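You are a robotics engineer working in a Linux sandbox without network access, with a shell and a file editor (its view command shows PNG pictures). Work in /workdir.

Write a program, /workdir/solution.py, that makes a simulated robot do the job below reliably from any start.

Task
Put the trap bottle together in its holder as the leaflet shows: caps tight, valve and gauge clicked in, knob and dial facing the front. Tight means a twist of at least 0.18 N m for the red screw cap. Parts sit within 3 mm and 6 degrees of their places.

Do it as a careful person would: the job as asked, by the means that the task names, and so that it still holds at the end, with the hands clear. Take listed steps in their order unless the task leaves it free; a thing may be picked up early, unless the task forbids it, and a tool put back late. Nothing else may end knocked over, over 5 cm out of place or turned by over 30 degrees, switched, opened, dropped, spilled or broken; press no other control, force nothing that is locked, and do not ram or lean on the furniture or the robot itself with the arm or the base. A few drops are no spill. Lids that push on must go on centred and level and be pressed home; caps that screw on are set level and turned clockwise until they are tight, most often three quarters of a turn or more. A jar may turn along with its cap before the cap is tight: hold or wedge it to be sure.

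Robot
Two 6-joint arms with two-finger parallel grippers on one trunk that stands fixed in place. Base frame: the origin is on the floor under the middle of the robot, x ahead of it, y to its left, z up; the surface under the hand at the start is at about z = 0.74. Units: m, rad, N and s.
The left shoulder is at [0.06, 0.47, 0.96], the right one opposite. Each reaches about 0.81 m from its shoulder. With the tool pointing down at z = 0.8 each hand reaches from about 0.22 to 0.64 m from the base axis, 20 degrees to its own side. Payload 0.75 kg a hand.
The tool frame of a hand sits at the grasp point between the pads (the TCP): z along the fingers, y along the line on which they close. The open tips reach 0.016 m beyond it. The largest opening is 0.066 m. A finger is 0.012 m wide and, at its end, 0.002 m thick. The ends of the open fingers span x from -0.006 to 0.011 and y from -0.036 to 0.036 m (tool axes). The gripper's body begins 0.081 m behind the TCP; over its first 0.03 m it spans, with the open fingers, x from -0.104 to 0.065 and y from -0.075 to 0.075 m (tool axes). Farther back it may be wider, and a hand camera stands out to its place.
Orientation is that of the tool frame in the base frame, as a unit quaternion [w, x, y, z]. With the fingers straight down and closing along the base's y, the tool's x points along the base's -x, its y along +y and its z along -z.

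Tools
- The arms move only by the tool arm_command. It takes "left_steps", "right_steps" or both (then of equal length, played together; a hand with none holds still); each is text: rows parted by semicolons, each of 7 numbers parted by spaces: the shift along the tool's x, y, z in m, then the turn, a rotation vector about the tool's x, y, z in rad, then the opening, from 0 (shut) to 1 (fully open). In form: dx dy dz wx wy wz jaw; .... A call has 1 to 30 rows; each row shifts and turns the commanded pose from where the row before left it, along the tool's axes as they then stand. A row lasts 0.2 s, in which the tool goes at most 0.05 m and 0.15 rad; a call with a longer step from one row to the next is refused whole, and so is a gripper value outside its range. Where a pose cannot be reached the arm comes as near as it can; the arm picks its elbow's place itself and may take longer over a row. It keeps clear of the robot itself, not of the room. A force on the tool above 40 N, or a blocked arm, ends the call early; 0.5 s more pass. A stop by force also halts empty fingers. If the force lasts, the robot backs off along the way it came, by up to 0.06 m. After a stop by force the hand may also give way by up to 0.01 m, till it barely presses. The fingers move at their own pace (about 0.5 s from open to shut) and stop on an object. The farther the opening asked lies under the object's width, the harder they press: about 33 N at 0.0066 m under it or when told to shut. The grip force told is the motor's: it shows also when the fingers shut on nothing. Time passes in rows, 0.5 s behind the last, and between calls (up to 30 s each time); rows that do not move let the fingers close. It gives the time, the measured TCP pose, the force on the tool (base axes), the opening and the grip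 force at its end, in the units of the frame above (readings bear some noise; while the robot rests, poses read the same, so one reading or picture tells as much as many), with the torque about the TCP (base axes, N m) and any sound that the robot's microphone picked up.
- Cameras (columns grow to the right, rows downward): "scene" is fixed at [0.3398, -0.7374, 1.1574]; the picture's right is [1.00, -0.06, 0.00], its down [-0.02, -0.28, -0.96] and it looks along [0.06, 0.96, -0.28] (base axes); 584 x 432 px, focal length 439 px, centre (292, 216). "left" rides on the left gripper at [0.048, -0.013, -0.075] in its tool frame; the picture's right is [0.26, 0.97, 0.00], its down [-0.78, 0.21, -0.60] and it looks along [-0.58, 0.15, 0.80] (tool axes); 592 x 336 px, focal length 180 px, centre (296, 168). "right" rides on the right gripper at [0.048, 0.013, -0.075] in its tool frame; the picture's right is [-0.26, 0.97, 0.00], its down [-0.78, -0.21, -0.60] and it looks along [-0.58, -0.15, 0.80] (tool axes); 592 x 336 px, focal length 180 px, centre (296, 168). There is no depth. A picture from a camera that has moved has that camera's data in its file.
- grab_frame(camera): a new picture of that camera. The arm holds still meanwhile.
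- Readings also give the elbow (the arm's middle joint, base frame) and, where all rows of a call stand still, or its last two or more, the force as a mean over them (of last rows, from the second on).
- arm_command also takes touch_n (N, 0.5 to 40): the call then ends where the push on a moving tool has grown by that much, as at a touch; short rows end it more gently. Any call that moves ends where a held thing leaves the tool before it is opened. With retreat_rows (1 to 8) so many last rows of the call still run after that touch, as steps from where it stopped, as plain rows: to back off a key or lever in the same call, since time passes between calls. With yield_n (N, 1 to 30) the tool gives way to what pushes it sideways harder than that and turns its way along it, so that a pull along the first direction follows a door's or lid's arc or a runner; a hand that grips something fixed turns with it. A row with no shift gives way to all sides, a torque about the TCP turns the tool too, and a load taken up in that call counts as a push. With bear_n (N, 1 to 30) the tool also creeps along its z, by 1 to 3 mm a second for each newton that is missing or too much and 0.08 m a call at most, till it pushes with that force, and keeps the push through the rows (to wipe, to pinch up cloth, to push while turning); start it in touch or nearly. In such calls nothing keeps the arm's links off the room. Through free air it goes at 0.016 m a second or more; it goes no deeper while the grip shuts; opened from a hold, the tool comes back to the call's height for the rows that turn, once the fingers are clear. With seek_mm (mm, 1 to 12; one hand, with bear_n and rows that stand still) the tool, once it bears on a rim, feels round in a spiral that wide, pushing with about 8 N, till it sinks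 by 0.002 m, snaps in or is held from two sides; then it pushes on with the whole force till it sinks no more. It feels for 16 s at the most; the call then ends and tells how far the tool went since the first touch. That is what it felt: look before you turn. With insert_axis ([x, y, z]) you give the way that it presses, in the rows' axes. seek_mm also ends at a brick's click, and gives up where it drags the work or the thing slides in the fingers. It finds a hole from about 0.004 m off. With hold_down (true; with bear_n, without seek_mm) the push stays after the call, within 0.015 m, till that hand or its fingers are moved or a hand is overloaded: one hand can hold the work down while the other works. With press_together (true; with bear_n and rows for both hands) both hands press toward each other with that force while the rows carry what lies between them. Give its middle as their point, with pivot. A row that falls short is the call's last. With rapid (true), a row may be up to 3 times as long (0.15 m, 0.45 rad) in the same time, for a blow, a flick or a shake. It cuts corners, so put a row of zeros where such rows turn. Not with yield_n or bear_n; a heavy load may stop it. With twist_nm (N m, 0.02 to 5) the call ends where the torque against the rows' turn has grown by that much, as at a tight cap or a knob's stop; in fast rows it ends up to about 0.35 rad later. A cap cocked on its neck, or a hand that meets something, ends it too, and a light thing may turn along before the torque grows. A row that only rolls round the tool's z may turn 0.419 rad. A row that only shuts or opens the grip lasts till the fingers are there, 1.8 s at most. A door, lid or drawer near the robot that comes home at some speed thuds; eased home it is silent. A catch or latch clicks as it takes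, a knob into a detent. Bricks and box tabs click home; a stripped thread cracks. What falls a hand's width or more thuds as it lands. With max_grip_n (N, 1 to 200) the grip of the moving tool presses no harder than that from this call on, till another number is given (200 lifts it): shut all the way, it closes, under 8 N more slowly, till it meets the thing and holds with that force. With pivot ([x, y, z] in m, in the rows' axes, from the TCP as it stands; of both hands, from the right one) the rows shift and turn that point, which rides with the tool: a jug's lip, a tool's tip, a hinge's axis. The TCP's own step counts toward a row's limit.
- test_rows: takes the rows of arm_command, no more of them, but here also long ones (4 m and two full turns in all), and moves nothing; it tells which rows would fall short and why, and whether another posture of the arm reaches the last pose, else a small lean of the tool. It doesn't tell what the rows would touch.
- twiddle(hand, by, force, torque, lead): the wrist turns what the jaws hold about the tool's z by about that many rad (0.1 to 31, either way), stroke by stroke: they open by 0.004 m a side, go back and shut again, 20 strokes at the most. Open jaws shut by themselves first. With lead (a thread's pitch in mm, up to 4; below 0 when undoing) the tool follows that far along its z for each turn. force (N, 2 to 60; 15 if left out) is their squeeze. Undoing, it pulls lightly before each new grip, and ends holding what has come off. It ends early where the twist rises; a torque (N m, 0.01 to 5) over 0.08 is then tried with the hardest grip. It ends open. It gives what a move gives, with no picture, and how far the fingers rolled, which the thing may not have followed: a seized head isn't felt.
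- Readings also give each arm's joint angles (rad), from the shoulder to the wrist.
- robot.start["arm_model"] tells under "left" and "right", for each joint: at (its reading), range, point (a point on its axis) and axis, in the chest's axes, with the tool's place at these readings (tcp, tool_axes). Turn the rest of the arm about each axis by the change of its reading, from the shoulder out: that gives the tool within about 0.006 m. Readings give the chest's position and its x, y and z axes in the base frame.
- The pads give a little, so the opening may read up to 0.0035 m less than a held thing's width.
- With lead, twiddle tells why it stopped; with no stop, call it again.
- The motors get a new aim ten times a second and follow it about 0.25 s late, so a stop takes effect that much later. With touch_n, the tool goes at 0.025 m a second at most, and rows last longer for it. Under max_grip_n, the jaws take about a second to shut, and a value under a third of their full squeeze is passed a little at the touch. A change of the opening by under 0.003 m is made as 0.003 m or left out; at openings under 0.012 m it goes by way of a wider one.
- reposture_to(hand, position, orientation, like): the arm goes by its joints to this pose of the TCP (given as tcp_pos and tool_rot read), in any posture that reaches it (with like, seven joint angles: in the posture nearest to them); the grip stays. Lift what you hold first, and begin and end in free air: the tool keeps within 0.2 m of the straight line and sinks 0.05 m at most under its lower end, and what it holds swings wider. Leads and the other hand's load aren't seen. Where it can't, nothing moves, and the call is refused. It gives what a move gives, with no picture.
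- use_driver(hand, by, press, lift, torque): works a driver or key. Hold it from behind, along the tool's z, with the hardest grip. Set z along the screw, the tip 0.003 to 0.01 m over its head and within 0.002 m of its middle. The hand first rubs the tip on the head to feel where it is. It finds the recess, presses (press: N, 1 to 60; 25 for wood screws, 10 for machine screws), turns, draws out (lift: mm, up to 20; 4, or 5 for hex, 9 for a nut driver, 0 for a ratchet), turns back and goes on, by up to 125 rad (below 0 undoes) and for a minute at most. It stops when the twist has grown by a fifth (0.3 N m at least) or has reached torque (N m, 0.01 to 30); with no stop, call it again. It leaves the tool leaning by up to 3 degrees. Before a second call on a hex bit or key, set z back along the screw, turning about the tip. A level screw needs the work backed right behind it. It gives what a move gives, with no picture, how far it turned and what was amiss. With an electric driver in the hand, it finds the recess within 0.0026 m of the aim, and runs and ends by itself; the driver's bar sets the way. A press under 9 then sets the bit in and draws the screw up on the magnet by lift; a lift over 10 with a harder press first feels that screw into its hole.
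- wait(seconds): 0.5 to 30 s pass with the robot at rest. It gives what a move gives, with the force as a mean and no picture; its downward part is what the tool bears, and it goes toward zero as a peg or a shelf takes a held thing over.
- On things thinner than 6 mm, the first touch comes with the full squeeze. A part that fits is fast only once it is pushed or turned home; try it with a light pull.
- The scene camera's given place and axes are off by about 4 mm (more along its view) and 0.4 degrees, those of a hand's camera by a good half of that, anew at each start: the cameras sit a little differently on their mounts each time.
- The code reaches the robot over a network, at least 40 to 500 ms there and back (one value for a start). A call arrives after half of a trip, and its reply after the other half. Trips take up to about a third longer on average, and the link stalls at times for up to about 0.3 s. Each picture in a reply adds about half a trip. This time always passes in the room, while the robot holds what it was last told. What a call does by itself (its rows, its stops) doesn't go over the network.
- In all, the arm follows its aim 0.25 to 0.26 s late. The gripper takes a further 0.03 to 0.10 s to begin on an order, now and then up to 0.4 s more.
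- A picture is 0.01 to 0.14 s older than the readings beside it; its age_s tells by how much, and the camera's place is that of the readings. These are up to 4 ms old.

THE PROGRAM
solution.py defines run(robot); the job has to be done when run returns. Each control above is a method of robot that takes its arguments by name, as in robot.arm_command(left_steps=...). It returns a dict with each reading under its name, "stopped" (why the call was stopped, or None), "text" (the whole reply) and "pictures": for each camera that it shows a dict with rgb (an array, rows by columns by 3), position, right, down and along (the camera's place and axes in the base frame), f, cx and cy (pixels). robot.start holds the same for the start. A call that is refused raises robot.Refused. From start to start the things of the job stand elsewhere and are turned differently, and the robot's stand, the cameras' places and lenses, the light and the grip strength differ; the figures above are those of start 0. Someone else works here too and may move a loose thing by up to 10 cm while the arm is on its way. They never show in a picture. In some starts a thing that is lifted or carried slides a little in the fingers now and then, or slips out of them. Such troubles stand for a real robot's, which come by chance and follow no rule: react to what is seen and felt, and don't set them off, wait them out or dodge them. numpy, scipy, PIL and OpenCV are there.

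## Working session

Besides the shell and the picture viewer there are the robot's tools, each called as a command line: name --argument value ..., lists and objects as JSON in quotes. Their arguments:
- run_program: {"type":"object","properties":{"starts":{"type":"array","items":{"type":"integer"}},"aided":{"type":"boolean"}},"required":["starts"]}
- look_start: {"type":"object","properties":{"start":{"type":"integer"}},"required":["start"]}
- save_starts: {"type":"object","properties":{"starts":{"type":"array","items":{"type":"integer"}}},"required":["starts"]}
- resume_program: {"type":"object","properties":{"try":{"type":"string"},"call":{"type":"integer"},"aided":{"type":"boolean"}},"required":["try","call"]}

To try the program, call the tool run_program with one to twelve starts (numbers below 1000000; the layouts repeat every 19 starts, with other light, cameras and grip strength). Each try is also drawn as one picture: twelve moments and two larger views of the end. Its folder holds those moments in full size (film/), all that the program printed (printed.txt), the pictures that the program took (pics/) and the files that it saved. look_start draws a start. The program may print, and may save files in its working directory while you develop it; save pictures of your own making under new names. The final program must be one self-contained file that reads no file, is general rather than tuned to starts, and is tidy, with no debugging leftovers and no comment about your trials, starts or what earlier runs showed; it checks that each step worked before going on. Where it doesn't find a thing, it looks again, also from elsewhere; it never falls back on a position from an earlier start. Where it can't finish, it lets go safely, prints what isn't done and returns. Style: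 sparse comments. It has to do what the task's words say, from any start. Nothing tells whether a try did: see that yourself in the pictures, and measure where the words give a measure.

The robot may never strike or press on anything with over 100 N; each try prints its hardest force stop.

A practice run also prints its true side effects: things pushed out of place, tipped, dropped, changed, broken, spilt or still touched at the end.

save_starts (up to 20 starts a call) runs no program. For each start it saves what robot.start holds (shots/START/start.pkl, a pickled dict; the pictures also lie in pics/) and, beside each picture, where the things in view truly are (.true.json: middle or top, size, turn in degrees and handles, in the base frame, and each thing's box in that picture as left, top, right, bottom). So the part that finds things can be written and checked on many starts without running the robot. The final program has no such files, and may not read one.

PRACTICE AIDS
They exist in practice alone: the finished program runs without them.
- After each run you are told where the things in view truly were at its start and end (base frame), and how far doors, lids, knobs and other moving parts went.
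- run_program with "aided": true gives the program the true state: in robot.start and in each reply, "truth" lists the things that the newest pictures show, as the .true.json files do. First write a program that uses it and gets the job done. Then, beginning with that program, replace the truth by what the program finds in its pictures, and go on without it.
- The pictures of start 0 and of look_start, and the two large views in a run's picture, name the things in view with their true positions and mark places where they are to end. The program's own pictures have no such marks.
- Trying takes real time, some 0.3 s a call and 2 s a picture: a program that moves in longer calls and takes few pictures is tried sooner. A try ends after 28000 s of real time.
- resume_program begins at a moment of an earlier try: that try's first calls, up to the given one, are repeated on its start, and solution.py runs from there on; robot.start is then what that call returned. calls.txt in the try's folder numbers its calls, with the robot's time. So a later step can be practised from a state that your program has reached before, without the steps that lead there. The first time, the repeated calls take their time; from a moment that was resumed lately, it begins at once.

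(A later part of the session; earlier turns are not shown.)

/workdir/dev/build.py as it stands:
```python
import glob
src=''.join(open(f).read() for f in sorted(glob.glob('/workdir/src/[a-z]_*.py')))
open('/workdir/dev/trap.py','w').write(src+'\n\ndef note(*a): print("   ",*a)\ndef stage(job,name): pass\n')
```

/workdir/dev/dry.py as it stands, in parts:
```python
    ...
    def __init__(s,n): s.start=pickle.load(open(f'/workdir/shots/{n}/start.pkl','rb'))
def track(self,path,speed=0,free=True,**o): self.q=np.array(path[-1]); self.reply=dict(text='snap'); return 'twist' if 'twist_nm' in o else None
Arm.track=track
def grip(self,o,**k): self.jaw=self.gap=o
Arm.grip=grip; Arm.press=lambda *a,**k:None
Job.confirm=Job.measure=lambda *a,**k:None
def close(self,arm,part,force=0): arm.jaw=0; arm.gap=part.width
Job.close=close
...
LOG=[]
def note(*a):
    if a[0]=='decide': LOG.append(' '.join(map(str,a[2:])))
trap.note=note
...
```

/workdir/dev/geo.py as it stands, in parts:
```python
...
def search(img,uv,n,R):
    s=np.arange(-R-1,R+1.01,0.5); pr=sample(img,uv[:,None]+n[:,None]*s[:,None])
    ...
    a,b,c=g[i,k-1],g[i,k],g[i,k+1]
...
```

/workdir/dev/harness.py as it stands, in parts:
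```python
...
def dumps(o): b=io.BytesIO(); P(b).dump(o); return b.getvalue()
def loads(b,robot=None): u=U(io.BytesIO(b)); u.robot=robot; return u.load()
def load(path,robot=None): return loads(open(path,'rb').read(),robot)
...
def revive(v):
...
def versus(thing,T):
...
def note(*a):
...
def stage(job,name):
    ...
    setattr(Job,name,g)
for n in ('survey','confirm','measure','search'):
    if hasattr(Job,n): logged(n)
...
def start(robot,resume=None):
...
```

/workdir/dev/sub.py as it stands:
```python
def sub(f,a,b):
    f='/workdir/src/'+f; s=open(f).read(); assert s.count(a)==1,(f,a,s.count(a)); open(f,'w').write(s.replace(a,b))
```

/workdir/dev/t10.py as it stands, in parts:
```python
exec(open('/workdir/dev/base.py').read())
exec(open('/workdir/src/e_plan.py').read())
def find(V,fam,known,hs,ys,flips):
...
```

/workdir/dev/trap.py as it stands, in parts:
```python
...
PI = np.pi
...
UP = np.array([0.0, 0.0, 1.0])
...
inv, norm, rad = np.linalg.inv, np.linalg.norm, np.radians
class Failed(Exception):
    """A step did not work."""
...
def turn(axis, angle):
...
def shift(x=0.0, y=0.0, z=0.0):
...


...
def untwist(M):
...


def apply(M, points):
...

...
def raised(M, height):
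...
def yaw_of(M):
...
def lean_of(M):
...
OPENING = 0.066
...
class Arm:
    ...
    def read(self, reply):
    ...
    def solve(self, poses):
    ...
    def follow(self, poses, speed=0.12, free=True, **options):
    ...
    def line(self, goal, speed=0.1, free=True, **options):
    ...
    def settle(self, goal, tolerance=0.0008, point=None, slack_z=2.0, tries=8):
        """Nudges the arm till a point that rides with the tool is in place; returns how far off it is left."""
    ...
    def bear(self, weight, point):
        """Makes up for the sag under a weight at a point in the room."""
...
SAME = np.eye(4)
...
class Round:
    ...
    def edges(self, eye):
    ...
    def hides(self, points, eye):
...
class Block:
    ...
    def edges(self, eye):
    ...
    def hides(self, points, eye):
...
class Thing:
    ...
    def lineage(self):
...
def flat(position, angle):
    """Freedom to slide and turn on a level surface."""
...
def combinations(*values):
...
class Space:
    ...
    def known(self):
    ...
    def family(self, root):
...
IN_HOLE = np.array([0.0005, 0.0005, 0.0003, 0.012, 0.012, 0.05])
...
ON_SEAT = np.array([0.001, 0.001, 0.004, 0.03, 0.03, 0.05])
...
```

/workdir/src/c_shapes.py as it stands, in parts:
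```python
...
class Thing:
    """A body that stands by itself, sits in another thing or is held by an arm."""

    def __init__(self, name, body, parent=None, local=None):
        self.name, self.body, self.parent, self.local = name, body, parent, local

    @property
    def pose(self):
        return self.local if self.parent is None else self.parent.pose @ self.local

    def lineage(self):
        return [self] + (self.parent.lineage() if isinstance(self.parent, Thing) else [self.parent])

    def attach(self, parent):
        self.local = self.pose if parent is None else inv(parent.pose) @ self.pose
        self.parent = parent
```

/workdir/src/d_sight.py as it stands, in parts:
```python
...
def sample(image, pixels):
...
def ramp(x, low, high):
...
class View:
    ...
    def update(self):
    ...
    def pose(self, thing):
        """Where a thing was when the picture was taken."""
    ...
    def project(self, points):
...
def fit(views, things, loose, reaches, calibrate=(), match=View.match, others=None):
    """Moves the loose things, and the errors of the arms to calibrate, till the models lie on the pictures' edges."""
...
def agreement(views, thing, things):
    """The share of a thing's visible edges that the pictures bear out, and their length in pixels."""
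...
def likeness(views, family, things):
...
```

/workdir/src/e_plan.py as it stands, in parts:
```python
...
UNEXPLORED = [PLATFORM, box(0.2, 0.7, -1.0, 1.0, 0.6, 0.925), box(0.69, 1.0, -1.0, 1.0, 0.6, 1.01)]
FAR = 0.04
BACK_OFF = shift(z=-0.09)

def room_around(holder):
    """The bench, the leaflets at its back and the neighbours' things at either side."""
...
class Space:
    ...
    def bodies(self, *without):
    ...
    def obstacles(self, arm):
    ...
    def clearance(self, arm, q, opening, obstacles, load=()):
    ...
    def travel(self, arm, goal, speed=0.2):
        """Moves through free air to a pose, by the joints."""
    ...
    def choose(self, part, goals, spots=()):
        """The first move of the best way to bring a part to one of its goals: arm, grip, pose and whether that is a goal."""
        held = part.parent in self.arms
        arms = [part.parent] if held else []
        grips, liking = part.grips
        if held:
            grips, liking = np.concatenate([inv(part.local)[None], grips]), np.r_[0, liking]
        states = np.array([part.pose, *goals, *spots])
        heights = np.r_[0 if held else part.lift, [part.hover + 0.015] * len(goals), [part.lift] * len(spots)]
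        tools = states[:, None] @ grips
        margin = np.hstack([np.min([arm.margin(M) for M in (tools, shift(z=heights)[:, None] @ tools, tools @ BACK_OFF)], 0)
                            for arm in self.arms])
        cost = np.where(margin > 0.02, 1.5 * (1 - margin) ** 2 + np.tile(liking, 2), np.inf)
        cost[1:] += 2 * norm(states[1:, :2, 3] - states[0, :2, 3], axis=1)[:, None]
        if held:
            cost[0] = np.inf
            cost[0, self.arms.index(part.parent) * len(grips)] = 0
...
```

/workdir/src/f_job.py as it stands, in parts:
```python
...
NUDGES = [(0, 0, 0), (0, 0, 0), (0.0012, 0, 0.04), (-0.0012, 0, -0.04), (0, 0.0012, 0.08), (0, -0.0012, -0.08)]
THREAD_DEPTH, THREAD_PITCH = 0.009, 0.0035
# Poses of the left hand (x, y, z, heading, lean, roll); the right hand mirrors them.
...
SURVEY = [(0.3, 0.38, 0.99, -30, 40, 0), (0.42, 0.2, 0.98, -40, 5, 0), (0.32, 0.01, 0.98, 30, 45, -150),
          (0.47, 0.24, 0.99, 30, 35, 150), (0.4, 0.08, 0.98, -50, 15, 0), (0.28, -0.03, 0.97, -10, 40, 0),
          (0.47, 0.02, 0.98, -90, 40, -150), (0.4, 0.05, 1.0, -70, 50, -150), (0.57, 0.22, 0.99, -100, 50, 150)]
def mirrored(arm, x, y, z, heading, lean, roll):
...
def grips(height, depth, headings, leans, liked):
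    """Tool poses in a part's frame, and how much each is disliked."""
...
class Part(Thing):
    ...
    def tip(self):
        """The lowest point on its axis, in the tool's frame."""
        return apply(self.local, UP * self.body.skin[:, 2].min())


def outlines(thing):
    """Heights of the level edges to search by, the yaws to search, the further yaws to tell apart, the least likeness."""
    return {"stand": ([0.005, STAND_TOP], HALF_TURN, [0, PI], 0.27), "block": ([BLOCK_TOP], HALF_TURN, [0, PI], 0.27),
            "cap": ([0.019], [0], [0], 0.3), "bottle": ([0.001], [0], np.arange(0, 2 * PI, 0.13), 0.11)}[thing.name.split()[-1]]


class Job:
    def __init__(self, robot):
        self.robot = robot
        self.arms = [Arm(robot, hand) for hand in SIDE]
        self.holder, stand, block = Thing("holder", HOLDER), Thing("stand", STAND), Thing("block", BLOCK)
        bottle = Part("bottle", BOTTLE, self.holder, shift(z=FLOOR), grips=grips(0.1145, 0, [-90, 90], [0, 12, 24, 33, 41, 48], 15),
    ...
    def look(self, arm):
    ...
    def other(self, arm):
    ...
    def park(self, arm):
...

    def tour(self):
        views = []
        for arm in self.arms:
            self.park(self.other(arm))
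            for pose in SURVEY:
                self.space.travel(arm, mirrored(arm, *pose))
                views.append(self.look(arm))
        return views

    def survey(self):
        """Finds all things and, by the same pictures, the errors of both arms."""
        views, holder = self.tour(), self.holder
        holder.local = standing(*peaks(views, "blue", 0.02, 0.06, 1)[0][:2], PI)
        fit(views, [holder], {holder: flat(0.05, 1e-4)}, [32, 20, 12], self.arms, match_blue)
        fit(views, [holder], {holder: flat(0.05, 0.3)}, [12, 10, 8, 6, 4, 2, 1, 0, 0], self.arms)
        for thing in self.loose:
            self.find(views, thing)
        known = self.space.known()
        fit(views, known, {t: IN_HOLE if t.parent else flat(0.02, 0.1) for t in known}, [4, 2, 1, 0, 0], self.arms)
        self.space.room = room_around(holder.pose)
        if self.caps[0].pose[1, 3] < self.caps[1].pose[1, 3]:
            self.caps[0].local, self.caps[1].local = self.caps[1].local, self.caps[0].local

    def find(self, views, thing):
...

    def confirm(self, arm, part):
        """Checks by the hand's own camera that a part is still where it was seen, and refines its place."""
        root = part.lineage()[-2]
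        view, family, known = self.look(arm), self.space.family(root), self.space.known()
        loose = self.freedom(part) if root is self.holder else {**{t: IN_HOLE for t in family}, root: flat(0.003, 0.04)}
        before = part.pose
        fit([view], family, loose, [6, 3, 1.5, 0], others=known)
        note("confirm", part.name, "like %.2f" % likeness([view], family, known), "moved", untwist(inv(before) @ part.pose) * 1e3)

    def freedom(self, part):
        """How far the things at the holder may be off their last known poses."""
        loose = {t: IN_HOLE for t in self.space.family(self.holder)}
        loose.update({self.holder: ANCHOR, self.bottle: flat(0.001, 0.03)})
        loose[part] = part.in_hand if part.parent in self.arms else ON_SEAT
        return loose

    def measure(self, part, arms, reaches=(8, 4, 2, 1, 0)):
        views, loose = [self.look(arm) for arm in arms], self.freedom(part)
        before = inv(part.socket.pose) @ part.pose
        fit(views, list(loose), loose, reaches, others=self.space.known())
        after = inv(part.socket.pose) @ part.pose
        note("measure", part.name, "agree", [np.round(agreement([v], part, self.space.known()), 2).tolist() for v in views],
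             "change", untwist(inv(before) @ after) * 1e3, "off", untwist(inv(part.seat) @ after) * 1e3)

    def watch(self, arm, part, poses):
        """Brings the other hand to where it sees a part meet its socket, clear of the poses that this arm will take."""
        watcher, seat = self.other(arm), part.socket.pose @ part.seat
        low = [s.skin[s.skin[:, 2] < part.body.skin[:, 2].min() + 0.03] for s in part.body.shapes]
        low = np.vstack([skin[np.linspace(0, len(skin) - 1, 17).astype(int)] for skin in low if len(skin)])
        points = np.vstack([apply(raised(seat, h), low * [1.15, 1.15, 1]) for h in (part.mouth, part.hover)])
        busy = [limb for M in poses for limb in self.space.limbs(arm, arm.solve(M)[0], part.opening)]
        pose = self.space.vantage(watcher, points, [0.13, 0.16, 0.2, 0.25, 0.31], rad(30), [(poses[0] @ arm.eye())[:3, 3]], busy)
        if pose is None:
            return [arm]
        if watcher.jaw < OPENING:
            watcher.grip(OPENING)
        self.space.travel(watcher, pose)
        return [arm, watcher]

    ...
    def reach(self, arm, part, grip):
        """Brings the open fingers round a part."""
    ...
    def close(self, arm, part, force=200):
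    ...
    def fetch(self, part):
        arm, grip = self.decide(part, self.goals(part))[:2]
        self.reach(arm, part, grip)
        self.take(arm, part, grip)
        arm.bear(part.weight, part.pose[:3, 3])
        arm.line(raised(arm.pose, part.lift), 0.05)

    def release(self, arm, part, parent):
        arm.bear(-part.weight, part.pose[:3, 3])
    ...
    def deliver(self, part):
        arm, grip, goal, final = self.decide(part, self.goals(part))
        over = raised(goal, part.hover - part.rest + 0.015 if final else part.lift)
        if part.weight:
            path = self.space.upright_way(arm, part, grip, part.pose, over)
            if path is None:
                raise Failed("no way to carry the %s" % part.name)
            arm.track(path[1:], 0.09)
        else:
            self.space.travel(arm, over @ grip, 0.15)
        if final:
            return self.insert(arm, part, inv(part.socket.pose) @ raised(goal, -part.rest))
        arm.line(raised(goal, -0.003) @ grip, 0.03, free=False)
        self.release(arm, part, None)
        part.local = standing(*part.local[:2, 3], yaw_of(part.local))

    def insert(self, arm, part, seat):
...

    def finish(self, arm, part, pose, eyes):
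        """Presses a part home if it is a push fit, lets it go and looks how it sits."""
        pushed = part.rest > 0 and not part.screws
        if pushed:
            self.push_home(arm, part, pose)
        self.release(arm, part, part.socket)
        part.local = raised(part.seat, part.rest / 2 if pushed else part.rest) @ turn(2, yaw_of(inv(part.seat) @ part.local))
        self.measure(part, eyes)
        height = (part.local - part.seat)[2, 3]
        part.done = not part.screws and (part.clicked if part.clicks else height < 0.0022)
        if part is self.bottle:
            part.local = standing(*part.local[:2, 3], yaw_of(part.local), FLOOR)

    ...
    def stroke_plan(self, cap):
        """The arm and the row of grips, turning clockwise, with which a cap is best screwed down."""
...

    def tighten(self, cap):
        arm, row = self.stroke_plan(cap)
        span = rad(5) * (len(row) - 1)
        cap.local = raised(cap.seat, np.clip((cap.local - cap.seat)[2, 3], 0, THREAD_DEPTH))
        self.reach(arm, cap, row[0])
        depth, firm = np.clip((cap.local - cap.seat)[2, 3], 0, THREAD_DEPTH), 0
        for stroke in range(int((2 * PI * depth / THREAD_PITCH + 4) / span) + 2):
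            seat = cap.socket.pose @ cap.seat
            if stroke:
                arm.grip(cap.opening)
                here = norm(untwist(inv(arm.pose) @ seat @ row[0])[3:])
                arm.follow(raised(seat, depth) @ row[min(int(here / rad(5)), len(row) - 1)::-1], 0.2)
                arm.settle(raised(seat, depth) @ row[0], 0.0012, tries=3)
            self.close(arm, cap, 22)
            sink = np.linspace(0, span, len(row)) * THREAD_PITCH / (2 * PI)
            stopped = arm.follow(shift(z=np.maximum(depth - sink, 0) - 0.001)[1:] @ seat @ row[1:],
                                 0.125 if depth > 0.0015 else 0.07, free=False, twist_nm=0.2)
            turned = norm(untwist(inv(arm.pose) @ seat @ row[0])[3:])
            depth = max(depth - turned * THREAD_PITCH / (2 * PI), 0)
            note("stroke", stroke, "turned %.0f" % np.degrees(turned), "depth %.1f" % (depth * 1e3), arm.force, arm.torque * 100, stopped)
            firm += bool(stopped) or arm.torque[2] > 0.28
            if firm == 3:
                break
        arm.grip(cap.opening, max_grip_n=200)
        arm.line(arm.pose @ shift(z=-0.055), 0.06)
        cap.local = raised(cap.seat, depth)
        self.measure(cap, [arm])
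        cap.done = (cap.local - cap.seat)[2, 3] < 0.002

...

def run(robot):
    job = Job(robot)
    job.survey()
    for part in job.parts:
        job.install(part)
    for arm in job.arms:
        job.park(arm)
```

```bash
cd /workdir; cat >> src/d_sight.py <<'EOF'


def rate(views, thing, candidates):
    """How well each of many local poses, not far from a thing's present one, lies on the pictures' grain."""
    good, total = 0, 30
    for view in views:
        M = view.pose(thing)
        eye = apply(inv(M), view.eye)
        points, steps, _ = thing.body.edges(eye)
        keep = np.flatnonzero(~thing.body.hides(points, eye))
        keep = keep[::len(keep) // 300 + 1]
        poses = M @ inv(thing.local) @ candidates
        a, b = [view.project(p @ poses[:, :3, :3].transpose(0, 2, 1) + poses[:, None, :3, 3])
                for p in (points[keep], points[keep] + 0.1 * steps[keep])]
        x, y = np.moveaxis(10 * (b - a), -1, 0)
        length = np.hypot(x, y) + 1e-9
        weight = np.minimum(length, 4) * ((a > 0) & (a < view.size)).all(-1)
        grain = sample(cv2.GaussianBlur(view.grain, (0, 0), 1.2), a)
        good += (weight * (grain[..., 0] * (y * y - x * x) - grain[..., 1] * 2 * x * y) / length ** 2).sum(1)
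        total += weight.sum(1)
    return good / total


def hunt(views, thing, things, candidates, freedom, count=4):
    """Refines a thing's present pose and the likeliest candidates, keeps the best and returns its likeness."""
    scores = rate(views, thing, candidates)
    marks = candidates[:, :3] @ np.c_[thing.body.middle + 0.7 * thing.body.radius * np.eye(3), np.ones(3)].T
    starts, found = [thing.local], []
    for _ in range(count):
        starts.append(candidates[scores.argmax()])
        scores[norm(marks - marks[scores.argmax()], axis=1).max(1) < 0.005] = -1
    for thing.local in starts:
        fit(views, [thing], {thing: freedom}, [4, 2, 0], others=things)
        found.append((likeness(views, [thing], things), thing.local))
    note("hunt", thing.name, [round(f[0], 2) for f in found])
    best = max(found, key=lambda f: f[0])
    thing.local = best[1] if best[0] > 1.1 * found[0][0] + 0.02 else starts[0]
    return best[0]
EOF
python dev/build.py; cd dev; cat > t15.py <<'EOF'
from harness import *
trap.note=lambda *a:print('   ',*a)
def slid(part):
    s,x,a=combinations(np.arange(-0.009,0.028,0.0015),[-0.003,0,0.003],rad(np.arange(-30,31,2)))
    down=-part.local[:3,2]
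    return turn(1,a)@shift(s*down[0]+x*down[2],0,s*down[2]-x*down[0])@part.local
def askew(part):
    h,x,y=combinations(np.arange(-0.002,0.016,0.002),rad(np.arange(-21,22,3)),rad(np.arange(-21,22,3)))
    return part.seat@turn(0,x)@turn(1,y)@shift(z=h)@turn(2,yaw_of(inv(part.seat)@part.local))
for n in sys.argv[2:]:
    job,views,(part,)=load(f'/workdir/runs/{sys.argv[1]}/{n}.pkl')
    for t,l in zip(job.space.things,loads(views[0].before)[0]): t.local=l
    for v in views: revive(v); v.slip=SAME; v.update()
    T=views[0].truth; keep=part.local
    for vs in ([views[0]],views)[:len(views)]:
        part.local=keep; t0=time.time()
        held=part.parent in job.arms
        print(n,len(vs),'before',versus(part,T))
        L=hunt(vs,part,job.space.known(),slid(part) if held else askew(part),part.in_hand if held else ON_SEAT*[2,2,1,2,2,2])
        print('      after',versus(part,T),'%.1fs'%(time.time()-t0))
EOF
python t15.py 025_start0 measure_403 measure_409 measure_413 measure_435 confirm_439 measure_461 measure_489 measure_516 measure_536 measure_299 measure_316;  python t15.py 024_start0 measure_78 measure_115 measure_161 measure_182
```

```text
measure_403 1 before valve: d[-1.6 -1.1 19.7] yaw -90/-82 tilt 1.1/14
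    hunt valve [np.float64(0.13), np.float64(0.41), np.float64(0.33), np.float64(0.3), np.float64(0.33)]
      after valve: d[-0.1  0.3 -0.3] yaw -89/-82 tilt 5.7/14 0.2s
measure_403 2 before valve: d[-1.6 -1.1 19.7] yaw -90/-82 tilt 1.1/14
    hunt valve [np.float64(0.1), np.float64(0.34), np.float64(0.22), np.float64(0.49), np.float64(0.24)]
      after valve: d[-0.6  2.   0.7] yaw -85/-82 tilt 13.1/14 0.3s
measure_409 1 before valve: d[-2.9 -3.3 14.5] yaw -90/-80 tilt 0.9/15
    hunt valve [np.float64(0.11), np.float64(0.39), np.float64(0.36), np.float64(0.36), np.float64(0.26)]
      after valve: d[-1.5  2.9  0.9] yaw -89/-80 tilt 12.7/15 0.1s
measure_409 2 before valve: d[-2.9 -3.3 14.5] yaw -90/-80 tilt 0.9/15
    hunt valve [np.float64(0.1), np.float64(0.39), np.float64(0.34), np.float64(0.29), np.float64(0.4)]
      after valve: d[-1.5  1.1  0.3] yaw -85/-80 tilt 12.3/15 0.2s
measure_413 1 before valve: d[-0.9  1.6  8.2] yaw -89/-81 tilt 0.4/5
    hunt valve [np.float64(0.16), np.float64(0.52), np.float64(0.31), np.float64(0.33), np.float64(0.3)]
      after valve: d[-0.3 -0.3 -1.5] yaw -88/-81 tilt 3.7/5 0.1s
measure_413 2 before valve: d[-0.9  1.6  8.2] yaw -89/-81 tilt 0.4/5
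    hunt valve [np.float64(0.16), np.float64(0.49), np.float64(0.34), np.float64(0.33), np.float64(0.48)]
      after valve: d[ 0.   1.5 -0.8] yaw -85/-81 tilt 5.0/5 0.2s
measure_435 1 before valve: d[ 4.4  9.2 -6.7] yaw -90/-82 tilt 0.1/19
    hunt valve [np.float64(0.12), np.float64(0.47), np.float64(0.47), np.float64(0.46), np.float64(0.35)]
      after valve: d[-1.3 -1.  -1.3] yaw -84/-82 tilt 21.0/19 0.1s
measure_435 2 before valve: d[ 4.4  9.2 -6.7] yaw -90/-82 tilt 0.1/19
    hunt valve [np.float64(0.05), np.float64(0.49), np.float64(0.35), np.float64(0.51), np.float64(0.39)]
      after valve: d[-0.9  0.9 -0. ] yaw -84/-82 tilt 18.2/19 0.2s
confirm_439 1 before valve: d[ 1.1  4.7 -6.8] yaw -84/-82 tilt 2.6/19
    hunt valve [np.float64(0.32), np.float64(0.4), np.float64(0.43), np.float64(0.35), np.float64(0.42)]
      after valve: d[-0.7  1.6 -0.9] yaw -82/-82 tilt 16.9/19 0.1s
measure_461 1 before valve: d[ 2.8  7.8 -6.9] yaw -81/-84 tilt 0.1/16
    hunt valve [np.float64(0.29), np.float64(0.42), np.float64(0.46), np.float64(0.33), np.float64(0.38)]
      after valve: d[-1.3  0.6 -0.8] yaw -83/-84 tilt 14.5/16 0.1s
measure_461 2 before valve: d[ 2.8  7.8 -6.9] yaw -81/-84 tilt 0.1/16
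    hunt valve [np.float64(0.1), np.float64(0.5), np.float64(0.46), np.float64(0.37), np.float64(0.5)]
      after valve: d[-1.2  0.9 -0.5] yaw -83/-84 tilt 15.3/16 0.2s
measure_489 1 before valve: d[ 1.1  5.7 -7.2] yaw -78/-85 tilt 0.1/10
    hunt valve [np.float64(0.2), np.float64(0.51), np.float64(0.51), np.float64(0.5), np.float64(0.51)]
      after valve: d[-1.2  0.3 -0.5] yaw -81/-85 tilt 15.7/10 0.1s
measure_489 2 before valve: d[ 1.1  5.7 -7.2] yaw -78/-85 tilt 0.1/10
    hunt valve [np.float64(0.23), np.float64(0.54), np.float64(0.33), np.float64(0.43), np.float64(0.54)]
      after valve: d[-1.   1.8  0.3] yaw -85/-85 tilt 9.4/10 0.2s
measure_516 1 before valve: d[-0.7  2.7 -1.2] yaw -84/-87 tilt 0.1/3
    hunt valve [np.float64(0.49), np.float64(0.49), np.float64(0.43), np.float64(0.39), np.float64(0.48)]
      after valve: d[-0.7  2.7 -1.2] yaw -84/-87 tilt 0.1/3 0.1s
measure_516 2 before valve: d[-0.7  2.7 -1.2] yaw -84/-87 tilt 0.1/3
    hunt valve [np.float64(0.51), np.float64(0.51), np.float64(0.35), np.float64(0.51), np.float64(0.35)]
      after valve: d[-0.7  2.7 -1.2] yaw -84/-87 tilt 0.1/3 0.2s
measure_536 1 before valve: d[-1.8  3.   2.1] yaw -83/-85 tilt 0.1/0
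    hunt valve [np.float64(0.43), np.float64(0.44), np.float64(0.44), np.float64(0.32), np.float64(0.33)]
      after valve: d[-1.8  3.   2.1] yaw -83/-85 tilt 0.1/0 0.1s
measure_536 2 before valve: d[-1.8  3.   2.1] yaw -83/-85 tilt 0.1/0
    hunt valve [np.float64(0.53), np.float64(0.53), np.float64(0.53), np.float64(0.31), np.float64(0.46)]
      after valve: d[-1.8  3.   2.1] yaw -83/-85 tilt 0.1/0 0.2s
measure_299 1 before right cap: d[-0.1  3.3  0.3] yaw -18/-156 tilt 0.2/0
    hunt right cap [np.float64(0.57), np.float64(0.58), np.float64(0.56), np.float64(0.28), np.float64(0.28)]
      after right cap: d[-0.1  3.3  0.3] yaw -18/-156 tilt 0.2/0 0.1s
measure_299 2 before right cap: d[-0.1  3.3  0.3] yaw -18/-156 tilt 0.2/0
    hunt right cap [np.float64(0.59), np.float64(0.59), np.float64(0.31), np.float64(0.57), np.float64(0.25)]
      after right cap: d[-0.1  3.3  0.3] yaw -18/-156 tilt 0.2/0 0.1s
measure_316 1 before right cap: d[-1.2  1.6  1.4] yaw -18/-159 tilt 0.1/0
    hunt right cap [np.float64(0.66), np.float64(0.66), np.float64(0.66), np.float64(0.66), np.float64(0.56)]
      after right cap: d[-1.2  1.6  1.4] yaw -18/-159 tilt 0.1/0 0.1s
measure_316 2 before right cap: d[-1.2  1.6  1.4] yaw -18/-159 tilt 0.1/0
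    hunt right cap [np.float64(0.67), np.float64(0.67), np.float64(0.67), np.float64(0.68), np.float64(0.67)]
      after right cap: d[-1.2  1.6  1.4] yaw -18/-159 tilt 0.1/0 0.2s
measure_78 1 before bottle: d[-0.9  1.8  0.2] yaw -90/-91 tilt 0.3/0
    hunt bottle [np.float64(0.24), np.float64(0.25), np.float64(0.16), np.float64(0.15), np.float64(0.11)]
      after bottle: d[-0.9  1.8  0.2] yaw -90/-91 tilt 0.3/0 0.2s
measure_78 2 before bottle: d[-0.9  1.8  0.2] yaw -90/-91 tilt 0.3/0
    hunt bottle [np.float64(0.36), np.float64(0.36), np.float64(0.31), np.float64(0.22), np.float64(0.2)]
      after bottle: d[-0.9  1.8  0.2] yaw -90/-91 tilt 0.3/0 0.3s
measure_115 1 before long tube: d[0.6 1.9 0.3] yaw -89/-90 tilt 0.3/1
    hunt long tube [np.float64(0.35), np.float64(0.35), np.float64(0.34), np.float64(0.35), np.float64(0.32)]
      after long tube: d[0.6 1.9 0.3] yaw -89/-90 tilt 0.3/1 0.1s
measure_115 2 before long tube: d[0.6 1.9 0.3] yaw -89/-90 tilt 0.3/1
    hunt long tube [np.float64(0.37), np.float64(0.37), np.float64(0.27), np.float64(0.24), np.float64(0.28)]
      after long tube: d[0.6 1.9 0.3] yaw -89/-90 tilt 0.3/1 0.2s
measure_161 1 before short tube: d[0.2 0.7 1.1] yaw -89/-89 tilt 0.3/0
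    hunt short tube [np.float64(0.52), np.float64(0.56), np.float64(0.53), np.float64(0.4), np.float64(0.45)]
      after short tube: d[0.2 0.7 1.1] yaw -89/-89 tilt 0.3/0 0.1s
measure_161 2 before short tube: d[0.2 0.7 1.1] yaw -89/-89 tilt 0.3/0
    hunt short tube [np.float64(0.48), np.float64(0.49), np.float64(0.28), np.float64(0.21), np.float64(0.49)]
      after short tube: d[0.2 0.7 1.1] yaw -89/-89 tilt 0.3/0 0.2s
measure_182 1 before short tube: d[-0.7  2.4  1.8] yaw -89/-89 tilt 0.0/0
    hunt short tube [np.float64(0.58), np.float64(0.58), np.float64(0.57), np.float64(0.39), np.float64(0.57)]
      after short tube: d[-0.7  2.4  1.8] yaw -89/-89 tilt 0.0/0 0.1s
measure_182 2 before short tube: d[-0.7  2.4  1.8] yaw -89/-89 tilt 0.0/0
    hunt short tube [np.float64(0.57), np.float64(0.57), np.float64(0.56), np.float64(0.22), np.float64(0.57)]
      after short tube: d[-0.7  2.4  1.8] yaw -89/-89 tilt 0.0/0 0.2s
```

```bash
cd /workdir/dev; cat > t16.py <<'EOF'
from harness import *
trap.note=lambda *a:None
np.set_printoptions(precision=2)
rng=np.random.default_rng(0)
for n in sys.argv[1:]:
    job,views,(part,)=load(f'/workdir/runs/{n}.pkl'); v=revive(views[0]); root=part.lineage()[-2]
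    keep=[t.local for t in job.space.things]; family,known=job.space.family(root),job.space.known()
    right=likeness([v],family,known); out=[]
    for k in range(60):
        for t,l in zip(job.space.things,keep): t.local=l
        v.slip=SAME; v.update(); true=part.pose
        d=rng.uniform(0.004,0.03) if k<40 else rng.uniform(0.03,0.1); a=rng.uniform(0,2*PI)
        root.local=shift(d*np.cos(a),d*np.sin(a))@root.local@turn(2,rng.normal()*0.15)
        fit([v],family,{**{t:IN_HOLE for t in family},root:flat(0.003,0.04)},[6,3,1.5,0],others=known)
        out.append((norm((part.pose-true)[:3,3]),likeness([v],family,known)))
    out=np.array(out); bad=out[out[:,0]>0.003]
    print(n,part.name,'right %.2f'%right,'locked',len(out)-len(bad),'min',out[out[:,0]<=0.003][:,1].min(initial=1).round(2),'wrong top',[(round(a*1e3),round(float(b),2)) for a,b in bad[bad[:,1].argsort()[::-1]][:6]])
EOF
python t16.py 024_start0/confirm_{45,47,59,61,101,103,146,148,187,189} 025_start0/confirm_{388,390} 026_start0/confirm_{84,86}
```

```text
024_start0/confirm_45 bottle right 0.34 locked 6 min 0.18 wrong top [(5, 0.17), (5, 0.17), (6, 0.16), (4, 0.16), (6, 0.14), (9, 0.12)]
024_start0/confirm_47 bottle right 0.27 locked 2 min 0.03 wrong top [(3, 0.22), (10, 0.13), (9, 0.09), (9, 0.08), (6, 0.06), (13, 0.06)]
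024_start0/confirm_59 bottle right 0.21 locked 3 min 0.16 wrong top [(5, 0.21), (8, 0.13), (12, 0.12), (8, 0.12), (4, 0.1), (8, 0.1)]
024_start0/confirm_61 bottle right 0.22 locked 2 min 0.08 wrong top [(5, 0.13), (12, 0.11), (9, 0.11), (10, 0.1), (9, 0.1), (3, 0.1)]
024_start0/confirm_101 long tube right 0.52 locked 7 min 0.19 wrong top [(5, 0.32), (7, 0.29), (7, 0.21), (9, 0.2), (7, 0.19), (10, 0.19)]
024_start0/confirm_103 long tube right 0.53 locked 3 min 0.16 wrong top [(4, 0.29), (6, 0.28), (7, 0.27), (6, 0.19), (7, 0.18), (10, 0.18)]
024_start0/confirm_146 short tube right 0.59 locked 10 min 0.25 wrong top [(6, 0.37), (12, 0.23), (8, 0.18), (6, 0.15), (21, 0.14), (35, 0.12)]
024_start0/confirm_148 short tube right 0.67 locked 9 min 0.39 wrong top [(4, 0.47), (7, 0.26), (6, 0.24), (14, 0.2), (13, 0.18), (20, 0.13)]
024_start0/confirm_187 left cap right 0.71 locked 15 min 0.7 wrong top [(11, 0.15), (10, 0.12), (15, 0.11), (11, 0.11), (11, 0.1), (10, 0.07)]
024_start0/confirm_189 left cap right 0.71 locked 10 min 0.7 wrong top [(12, 0.14), (21, 0.14), (10, 0.13), (12, 0.12), (23, 0.12), (22, 0.11)]
025_start0/confirm_388 valve right 0.63 locked 13 min 0.18 wrong top [(15, 0.33), (14, 0.33), (15, 0.31), (18, 0.29), (23, 0.21), (74, 0.2)]
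025_start0/confirm_390 valve right 0.64 locked 9 min 0.63 wrong top [(4, 0.36), (11, 0.32), (16, 0.24), (3, 0.23), (4, 0.21), (23, 0.2)]
026_start0/confirm_84 gauge right 0.48 locked 7 min 0.05 wrong top [(7, 0.38), (8, 0.33), (8, 0.32), (13, 0.25), (15, 0.18), (14, 0.16)]
026_start0/confirm_86 gauge right 0.43 locked 2 min 0.04 wrong top [(12, 0.13), (20, 0.12), (34, 0.11), (4, 0.1), (50, 0.09), (24, 0.08)]
```

```bash
cd /workdir; cat > /tmp/e.py <<'EOF'
import sys; sys.path.insert(0,'/workdir/dev')
from sub import sub
F='/workdir/src/f_job.py'
def between(f,a,b,new):
    s=open(f).read(); i=s.index(a); j=s.index(b,i) if b else len(s); open(f,'w').write(s[:i]+new+s[j:])
between('/workdir/src/d_sight.py','def hunt(',None,'''def hunt(views, thing, things, candidates, freedom, count=10):
    """Keeps a thing's pose unless one of many candidates fits the pictures clearly better; returns its likeness."""
    scores = rate(views, thing, candidates)
    marks = candidates[:, :3] @ np.c_[thing.body.middle + 0.7 * thing.body.radius * np.eye(3), np.ones(3)].T
    starts, found = [thing.local], []
    for _ in range(count):
        starts.append(candidates[scores.argmax()])
        scores[norm(marks - marks[scores.argmax()], axis=1).max(1) < 0.004] = -1
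    for thing.local in starts:
        for reaches in ([4, 2], [2, 0])[:1 + bool(found)]:
            fit(views, [thing], {thing: freedom}, reaches, others=things)
        found.append((likeness(views, [thing], things), thing.local))
    score, best = max(found, key=lambda f: f[0])
    if score < 1.15 * found[0][0] + 0.03:
        score, best = found[0][0], starts[0]
    else:
        note("hunt", thing.name, [round(float(f[0]), 2) for f in found], untwist(inv(starts[0]) @ best) * 1e3)
    thing.local = best
    return score
''')
between(F,'    def tour(self):','    def survey(self):','''    def tour(self, near=None):
        """Pictures of the bench from above; given a point, only the six that show it best."""
        stops = [(arm, mirrored(arm, *pose)) for arm in self.arms for pose in SURVEY]
        if near is not None:
            rays = np.array([apply(inv(pose @ arm.eye()), near) for arm, pose in stops])
            cost = norm(rays, axis=1) + 0.5 * ramp(norm(rays[:, :2] / [1.5, 0.85], axis=1) / np.maximum(rays[:, 2], 0.01), 0.5, 1.1)
            stops = [stops[k] for k in sorted(cost.argsort()[:6])]
        views = []
        for arm, pose in stops:
            self.park(self.other(arm))
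            if self.space.clearance(arm, arm.solve(pose)[0], OPENING, self.space.obstacles(arm)) > 0.015:
                self.space.travel(arm, pose)
                views.append(self.look(arm))
        return views

''')
sub('f_job.py','''        for thing in self.loose:
            self.find(views, thing)
''','''        for thing in self.loose:
            if not self.find(views, thing):
                note("MISSED", thing.name)
''')
between(F,'    def confirm(self, arm, part):','    def freedom(self, part):','''    def search(self, thing):
        """Finds a thing that is not where it was: first round that place, then all over the bench."""
        was, room = thing.pose if thing.local is not None else None, self.space.room
        thing.parent = thing.local = None
        self.space.room = room + UNEXPLORED
        try:
            for arm in self.arms:
                arm.grip(OPENING)
            if was is not None and self.find(self.tour(was[:3, 3]), thing) or self.find(self.tour(), thing):
                return
        finally:
            self.space.room = room
        raise Failed("the %s is nowhere to be seen" % thing.name)

    def confirm(self, arm, part):
        """Checks by the hand's own camera that a part is still where it was seen, and refines its place."""
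        root = part.lineage()[-2]
        view, family, known = self.look(arm), self.space.family(root), self.space.known()
        before = part.pose
        if root is self.holder:
            return self.locate(part, [view])
        fit([view], family, {**{t: IN_HOLE for t in family}, root: flat(0.003, 0.04)}, [6, 3, 1.5, 0], others=known)
        score = likeness([view], family, known)
        note("confirm", part.name, "like %.2f" % score, "moved", untwist(inv(before) @ part.pose) * 1e3)
        if score < 1.25 * outlines(root)[3] * root.doubt:
            root.doubt *= 0.8
            raise Failed("the %s is not where it was" % root.name)

''')
sub('c_shapes.py','''    """A body that stands by itself, sits in another thing or is held by an arm."""
''','''    """A body that stands by itself, sits in another thing or is held by an arm."""

    doubt = 1.0
''')
between(F,'    def measure(self, part, arms','    def watch(self, arm','''    def locate(self, part, views):
        """Finds how a part lies in the fingers or on its seat."""
        known, held = self.space.known(), part.parent in self.arms
        before = inv(part.socket.pose) @ part.pose
        score = hunt(views, part, known, part.slid() if held else part.askew(), part.in_hand if held else 2 * ON_SEAT)
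        loose = self.freedom(part)
        fit(views, list(loose), loose, [8, 4, 2, 1, 0], others=known)
        after = inv(part.socket.pose) @ part.pose
        note("locate", part.name, "like %.2f" % score, [np.round(agreement([v], part, known), 2).tolist() for v in views],
             "change", untwist(inv(before) @ after) * 1e3, "off", untwist(inv(part.seat) @ after) * 1e3)
        return score

    def measure(self, part, arms):
        return self.locate(part, [self.look(arm) for arm in arms])

    def inspect(self, arm, part):
        """Looks whether a part has slid in the fingers; returns how far its lowest point has moved."""
        before = part.tip
        score = hunt([self.look(arm)], part, self.space.known(), part.slid(), part.in_hand)
        note("inspect", part.name, "like %.2f" % score, "gap %.1f" % (arm.gap * 1e3), (part.tip - before) * 1e3)
        return norm(part.tip - before)

''')
sub('f_job.py','''        return apply(self.local, UP * self.body.skin[:, 2].min())
''','''        return apply(self.local, UP * self.body.skin[:, 2].min())

    def slid(self):
        """Poses in the fingers that it may have slid and swung to."""
        s, across, swing = combinations(np.arange(-0.009, 0.028, 0.0015), [-0.003, 0, 0.003], rad(np.arange(-30, 31, 2)))
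        x, _, z = -self.local[:3, 2]
        return turn(1, swing) @ shift(s * x + across * z, 0, s * z - across * x) @ self.local

    def askew(self):
        """Poses in which it may be stuck on its seat."""
        tilts = rad(np.arange(-21, 22, 3))
        height, x, y = combinations(np.arange(-0.002, self.rest + 0.012, 0.002), tilts, tilts)
        return self.seat @ turn(0, x) @ turn(1, y) @ shift(z=height) @ turn(2, yaw_of(inv(self.seat) @ self.local))
''')
sub('f_job.py','''        arm.line(raised(arm.pose, part.lift), 0.05)

''','''        clear = raised(part.pose, part.lift)
        for _ in range(3):
            arm.line(clear @ inv(part.local), 0.05)
            if self.inspect(arm, part) < 0.003:
                break

''')
sub('f_job.py','part.hover - part.rest + 0.015 if final','part.hover - part.rest + HEADROOM if final')
sub('e_plan.py','[part.hover + 0.015]','[part.hover + HEADROOM]')
sub('e_plan.py','FAR = 0.04\n','FAR, HEADROOM = 0.04, 0.02\n')
sub('f_job.py','''        if final:
            return self.insert''','''        if self.inspect(arm, part) > 0.003:
            return arm.line(over @ inv(part.local), 0.05)
        if final:
            return self.insert''')
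between(F,'    def tighten(self, cap):','def run(robot):','''    def stroke(self, arm, cap, row, depth, feel):
        """Turns a gripped cap through a row of grips; returns its height then and how often it resisted firmly."""
        seat, firm = cap.socket.pose @ cap.seat, 0
        sink = np.arange(len(row)) * rad(5) * THREAD_PITCH / (2 * PI)
        poses = shift(z=np.maximum(depth - sink, 0) - 0.001) @ seat @ row
        for piece in np.array_split(poses[1:], len(row) // 3 if feel else 1):
            arm.follow(piece, 0.125, free=False, twist_nm=0.3)
            firm += arm.torque[2] > FIRM_TWIST
            note("twist", "depth %.1f" % (depth * 1e3), arm.force, arm.torque * 100, "gap %.1f" % (arm.gap * 1e3))
            if firm == 2 or arm.reply["stopped"]:
                break
        turned = norm(untwist(inv(arm.pose) @ seat @ row[0])[3:])
        return max(depth - turned * THREAD_PITCH / (2 * PI), 0), firm

    def tighten(self, cap):
        arm, row = self.stroke_plan(cap)
        cap.local = raised(cap.seat, np.clip((cap.local - cap.seat)[2, 3], 0, THREAD_DEPTH))
        self.reach(arm, cap, row[0])
        depth, firm, late = np.clip((cap.local - cap.seat)[2, 3], 0, THREAD_DEPTH), 0, 0
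        for _ in range(24):
            late += depth < 0.0006
            self.close(arm, cap, 24 if late < 5 else 30)
            depth, felt = self.stroke(arm, cap, row, depth, late > 0)
            firm += felt
            arm.grip(cap.opening, max_grip_n=200)
            if firm >= 2 or late == 7:
                break
            seat = raised(cap.socket.pose @ cap.seat, depth)
            here = norm(untwist(inv(arm.pose) @ seat @ row[0])[3:])
            arm.follow(seat @ row[min(int(here / rad(5)), len(row) - 1)::-1], 0.2)
            arm.settle(seat @ row[0], 0.0012, tries=3)
        arm.line(arm.pose @ shift(z=-0.055), 0.06)
        cap.local = raised(cap.seat, depth)
        self.measure(cap, [arm])
        cap.done = firm >= 2 and (cap.local - cap.seat)[2, 3] < 0.002

    def recover(self, part):
        """Gets the hands clear after a mishap and finds out where the part is."""
        if part.parent in self.arms:
            arm = part.parent
            arm.grip(0)
            if arm.gap > 0.6 * part.width:
                arm.line(raised(arm.pose, 0.015), 0.05)
                return self.inspect(arm, part)
            note("DROPPED", part.name, part.pose[:3, 3] * 1e3)
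            arm.bear(-part.weight, part.pose[:3, 3])
            part.attach(None)
        for arm in self.arms:
            if self.space.clearance(arm, arm.q, arm.gap, self.space.bodies()) < 0.025:
                arm.grip(max(arm.gap, part.opening), max_grip_n=200)
                arm.line(arm.pose @ shift(z=-0.055), 0.06)
        root = part.lineage()[-2]
        if root is not self.holder:
            self.search(root)

    def install(self, part):
        trouble = "it did not get home"
        for _ in range(10):
            try:
                if part.parent in self.arms:
                    self.deliver(part)
                elif part.parent is not part.socket or lean_of(part.local) > rad(8):
                    self.fetch(part)
                else:
                    (self.tighten if part.screws else self.press_again)(part)
            except Failed as failure:
                trouble = failure
                note("TROUBLE", failure)
                self.recover(part)
            stage(self, part.name)
            if part.done:
                return
        raise Failed("the %s is not in its place: %s" % (part.name, trouble))


''')
sub('f_job.py','THREAD_DEPTH, THREAD_PITCH = 0.009, 0.0035','THREAD_DEPTH, THREAD_PITCH, FIRM_TWIST = 0.009, 0.0035, 0.3')
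sub('f_job.py','''    def finish(self, arm, part, pose, eyes):
        """Presses a part home if it is a push fit, lets it go and looks how it sits."""
        pushed = part.rest > 0 and not part.screws
''','''    def finish(self, arm, part, pose, eyes):
        """Presses a part home if it is a push fit and well held, lets it go and looks how it sits."""
        slid = norm((part.grips[0] - inv(part.local))[:, :3, 3], axis=1).min()
        pushed = part.rest > 0 and not part.screws and slid < 0.006
''')
EOF
python /tmp/e.py && python dev/build.py && python - <<'EOF'
import sys; sys.path.insert(0,'/workdir/dev')
s=open('/workdir/dev/harness.py').read()
s=s.replace("for n in ('survey','confirm','measure','search'):","for n in ('survey','confirm','measure','search','inspect'):")
s+='''
def full(robot,resume=None):
    job=start(robot,resume)
    if not resume: job.survey(); stage(job,'survey')
    for p in job.parts:
        if p.done: continue
        try: job.install(p); note('DONE',p.name)
        except Exception as e:
            traceback.print_exc(file=sys.stdout); note('GAVE UP',p.name)
            try:
                VIEWS.clear(); job.space.room=room_around(job.holder.pose)+UNEXPLORED
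                if p.parent in job.arms or p.lineage()[-2] is job.holder:
                    for a in job.arms: job.look(a)
                    open('fail_%d.pkl'%job.robot.n,'wb').write(dumps((job,list(VIEWS),[p])))
                job.space.room=room_around(job.holder.pose)
            except Exception: traceback.print_exc(file=sys.stdout)
            if p.parent in job.arms or p is job.bottle: return
            p.local=None; p.parent=None
    for a in job.arms: job.park(a)
    for a in job.arms: job.look(a)
'''
open('/workdir/dev/harness.py','w').write(s)
s=open('/workdir/dev/dry.py').read()
s=s.replace("Job.confirm=Job.measure=lambda *a,**k:None","Job.confirm=Job.measure=lambda *a,**k:None\nJob.inspect=lambda *a:0").replace("self.reply=dict(text='snap'); return 'twist' if 'twist_nm' in o else None","self.reply=dict(text='snap',stopped=None); self.torque=np.ones(3); return None").replace("if a[0]=='decide': LOG","if a[0] in('decide','TROUBLE'): LOG")
open('/workdir/dev/dry.py','w').write(s)
EOF
cd dev; (python dry.py 0 1 2 3 4 5 6 7 8 9 > /tmp/d1.txt 2>&1 &) ; python dry.py 10 11 12 13 14 15 16 17 18 > /tmp/d2.txt 2>&1; sleep 20; cat /tmp/d1.txt /tmp/d2.txt | grep -v "cap  \|tube " | cut -c1-200; grep -c FAILED /tmp/d?.txt
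```

```text
== layout 0
  bottle     1.5s right lean 12 [420. -80. 740.] | right lean 12 [420. -80. 740.] | left lean 33 goal | left lean 33 goal | w(20,el32,az98,v0.9,0.1s)
  valve      0.5s left lean 35 goal | left lean 35 goal | w(20,el27,az113,v0.9,0.2s)
  gauge      0.5s left lean 40 goal | left lean 40 goal | w(20,el28,az104,v1.0,0.2s)
== layout 1
  bottle     1.3s right lean 12 [460. -80. 740.] | right lean 12 [460. -80. 740.] | left lean 41 goal | left lean 41 goal | w(20,el32,az98,v0.9,0.1s)
  valve      0.7s left lean 35 goal | left lean 35 goal | w(20,el18,az91,v0.9,0.2s)
  gauge      0.5s left lean 60 goal | left lean 60 goal | w(16,el38,az93,v1.0,0.1s)
== layout 2
  bottle     0.7s right lean 48 goal | right lean 48 goal | w(20,el27,az-106,v0.9,0.3s)
  valve      2.2s right lean 45 goal | right lean 45 goal | w(25,el28,az-50,v0.8,1.9s)
  gauge      0.7s right lean 60 goal | right lean 60 goal | w(20,el27,az-107,v1.0,0.3s)
== layout 3
  bottle     1.7s right lean 12 [ 500. -200.  740.] | right lean 12 [ 500. -200.  740.] | right lean 41 goal | right lean 41 goal | w(20,el27,az-107,v0.9,0.5s)
  valve      0.9s left lean 35 goal | left lean 35 goal | w(20,el28,az103,v0.9,0.4s)
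  gauge      0.8s right lean 50 goal | right lean 50 goal | w(20,el28,az-104,v1.0,0.5s)
== layout 4
  bottle     1.2s right lean 41 [460. -40. 740.] | right lean 41 [460. -40. 740.] | left lean 33 goal | left lean 33 goal | w(25,el32,az127,v0.7,0.1s)
  valve      0.3s left lean 35 goal | left lean 35 goal | w(20,el18,az119,v0.9,0.0s)
  gauge      0.3s left lean 40 goal | left lean 40 goal | w(20,el18,az98,v1.0,0.0s)
== layout 5
  bottle     1.7s right lean 12 [ 500. -200.  740.] | right lean 12 [ 500. -200.  740.] | right lean 41 goal | right lean 41 goal | w(20,el27,az-108,v0.9,0.5s)
  valve      0.8s left lean 35 goal | left lean 35 goal | w(20,el28,az110,v0.9,0.4s)
  gauge      0.8s right lean 50 goal | right lean 50 goal | w(20,el28,az-105,v1.0,0.5s)
== layout 6
  bottle     1.8s right lean 12 [ 420. -200.  740.] | right lean 12 [ 420. -200.  740.] | right lean 41 goal | right lean 41 goal | w(20,el27,az-107,v0.9,0.5s)
  valve      0.9s left lean 35 goal | left lean 35 goal | w(20,el28,az103,v0.9,0.4s)
  gauge      0.7s left lean 40 goal | left lean 40 goal | w(20,el28,az105,v1.0,0.4s)
== layout 7
  bottle     1.5s right lean 12 [ 460. -160.  740.] | right lean 12 [ 460. -160.  740.] | right lean 41 goal | right lean 41 goal | w(20,el27,az-107,v0.9,0.4s)
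  valve      1.0s left lean 35 goal | left lean 35 goal | w(20,el28,az111,v1.0,0.5s)
  gauge      0.7s right lean 50 goal | right lean 50 goal | w(20,el28,az-104,v1.0,0.5s)
== layout 8
  bottle     0.9s right lean 41 goal | right lean 41 goal | w(20,el27,az-107,v0.9,0.4s)
  valve      0.9s left lean 35 goal | left lean 35 goal | w(20,el28,az111,v1.0,0.5s)
  gauge      0.8s right lean 50 goal | right lean 50 goal | w(20,el28,az-104,v1.0,0.5s)
== layout 9
  bottle     0.7s left lean 41 goal | left lean 41 goal | w(20,el27,az107,v0.9,0.2s)
  valve      1.1s right lean 35 goal | right lean 35 goal | w(20,el28,az-88,v0.9,0.7s)
  gauge      0.9s right lean 50 goal | right lean 50 goal | w(20,el28,az-105,v1.0,0.5s)
== layout 10
  bottle     0.8s right lean 12 goal | right lean 12 goal | w(20,el27,az-114,v0.9,0.2s)
  valve      0.9s right lean 35 goal | right lean 35 goal | w(16,el38,az-98,v0.9,0.4s)
  gauge      0.8s right lean 40 goal | right lean 40 goal | w(20,el28,az-104,v1.0,0.3s)
== layout 11
  bottle     1.0s right lean 41 goal | right lean 41 goal | w(20,el27,az-108,v0.9,0.5s)
  valve      0.8s left lean 35 goal | left lean 35 goal | w(20,el28,az102,v0.9,0.5s)
  gauge      0.8s left lean 40 goal | left lean 40 goal | w(20,el28,az104,v1.0,0.4s)
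== layout 12
  bottle     1.1s right lean 41 goal | right lean 41 goal | w(20,el27,az-108,v0.9,0.5s)
  valve      1.0s left lean 35 goal | left lean 35 goal | w(20,el28,az102,v0.9,0.5s)
  gauge      0.8s right lean 50 goal | right lean 50 goal | w(20,el28,az-105,v1.0,0.5s)
== layout 13
  bottle     1.2s right lean 41 goal | right lean 41 goal | w(20,el27,az-108,v0.8,0.7s)
  valve      0.9s left lean 35 goal | left lean 35 goal | w(20,el28,az102,v0.9,0.4s)
  gauge      0.8s left lean 40 goal | left lean 40 goal | w(20,el28,az104,v1.0,0.4s)
== layout 14
  bottle     0.9s right lean 41 goal | right lean 41 goal | w(20,el27,az-107,v0.9,0.5s)
  valve      0.8s left lean 35 goal | left lean 35 goal | w(20,el28,az111,v1.0,0.5s)
  gauge      0.8s right lean 50 goal | right lean 50 goal | w(20,el28,az-104,v1.0,0.5s)
== layout 15
  bottle     1.6s right lean 12 [ 460. -160.  740.] | right lean 12 [ 460. -160.  740.] | right lean 41 goal | right lean 41 goal | w(20,el27,az-108,v0.9,0.5s)
  valve      1.0s left lean 35 goal | left lean 35 goal | w(20,el28,az109,v1.0,0.5s)
  gauge      0.8s right lean 50 goal | right lean 50 goal | w(20,el28,az-105,v1.0,0.5s)
== layout 16
  bottle     1.5s right lean 12 [ 500. -160.  740.] | right lean 12 [ 500. -160.  740.] | right lean 41 goal | right lean 41 goal | w(20,el27,az-108,v0.9,0.5s)
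  valve      0.8s left lean 35 goal | left lean 35 goal | w(20,el28,az110,v0.9,0.3s)
  gauge      0.8s right lean 50 goal | right lean 50 goal | w(20,el28,az-105,v1.0,0.5s)
== layout 17
  bottle     1.6s right lean 12 [ 460. -200.  740.] | right lean 12 [ 460. -200.  740.] | right lean 41 goal | right lean 41 goal | w(20,el27,az-108,v0.9,0.5s)
  valve      0.9s left lean 35 goal | left lean 35 goal | w(20,el28,az102,v0.9,0.5s)
  gauge      0.8s left lean 40 goal | left lean 40 goal | w(20,el28,az104,v1.0,0.4s)
== layout 18
  bottle     1.0s right lean 41 goal | right lean 41 goal | w(20,el27,az-108,v0.9,0.5s)
Traceback (most recent call last):
  File "/workdir/dev/trap.py", line 1483, in install
    self.fetch(part)
    ~~~~~~~~~~^^^^^^
  File "/workdir/dev/trap.py", line 1305, in fetch
    arm, grip = self.decide(part, self.goals(part))[:2]
                ~~~~~~~~~~~^^^^^^^^^^^^^^^^^^^^^^^^
  File "/workdir/dev/trap.py", line 1278, in decide
    raise Failed("no way to bring the %s to its place" % part.name)
trap.Failed: no way to bring the left cap to its place

During handling of the above exception, another exception occurred:

Traceback (most recent call last):
  File "/workdir/dev/dry.py", line 63, in <module>
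    try: job.install(p)
         ~~~~~~~~~~~^^^
  File "/workdir/dev/trap.py", line 1489, in install
    self.recover(part)
    ~~~~~~~~~~~~^^^^^^
  File "/workdir/dev/trap.py", line 1474, in recover
    self.search(root)
    ~~~~~~~~~~~^^^^^^
  File "/workdir/dev/trap.py", line 1201, in search
    if was is not None and self.find(self.tour(was[:3, 3]), thing) or self.find(self.tour(), thing):
                                     ~~~~~~~~~^^^^^^^^^^^^
  File "/workdir/dev/trap.py", line 1152, in tour
    views.append(self.look(arm))
                 ~~~~~~~~~^^^^^
  File "/workdir/dev/trap.py", line 1130, in look
    return View(arm, self.robot.grab_frame(camera=arm.hand)["pictures"][arm.hand], self.arms)
                     ^^^^^^^^^^^^^^^^^^^^^
AttributeError: 'R' object has no attribute 'grab_frame'
/tmp/d1.txt:20
/tmp/d2.txt:18
```

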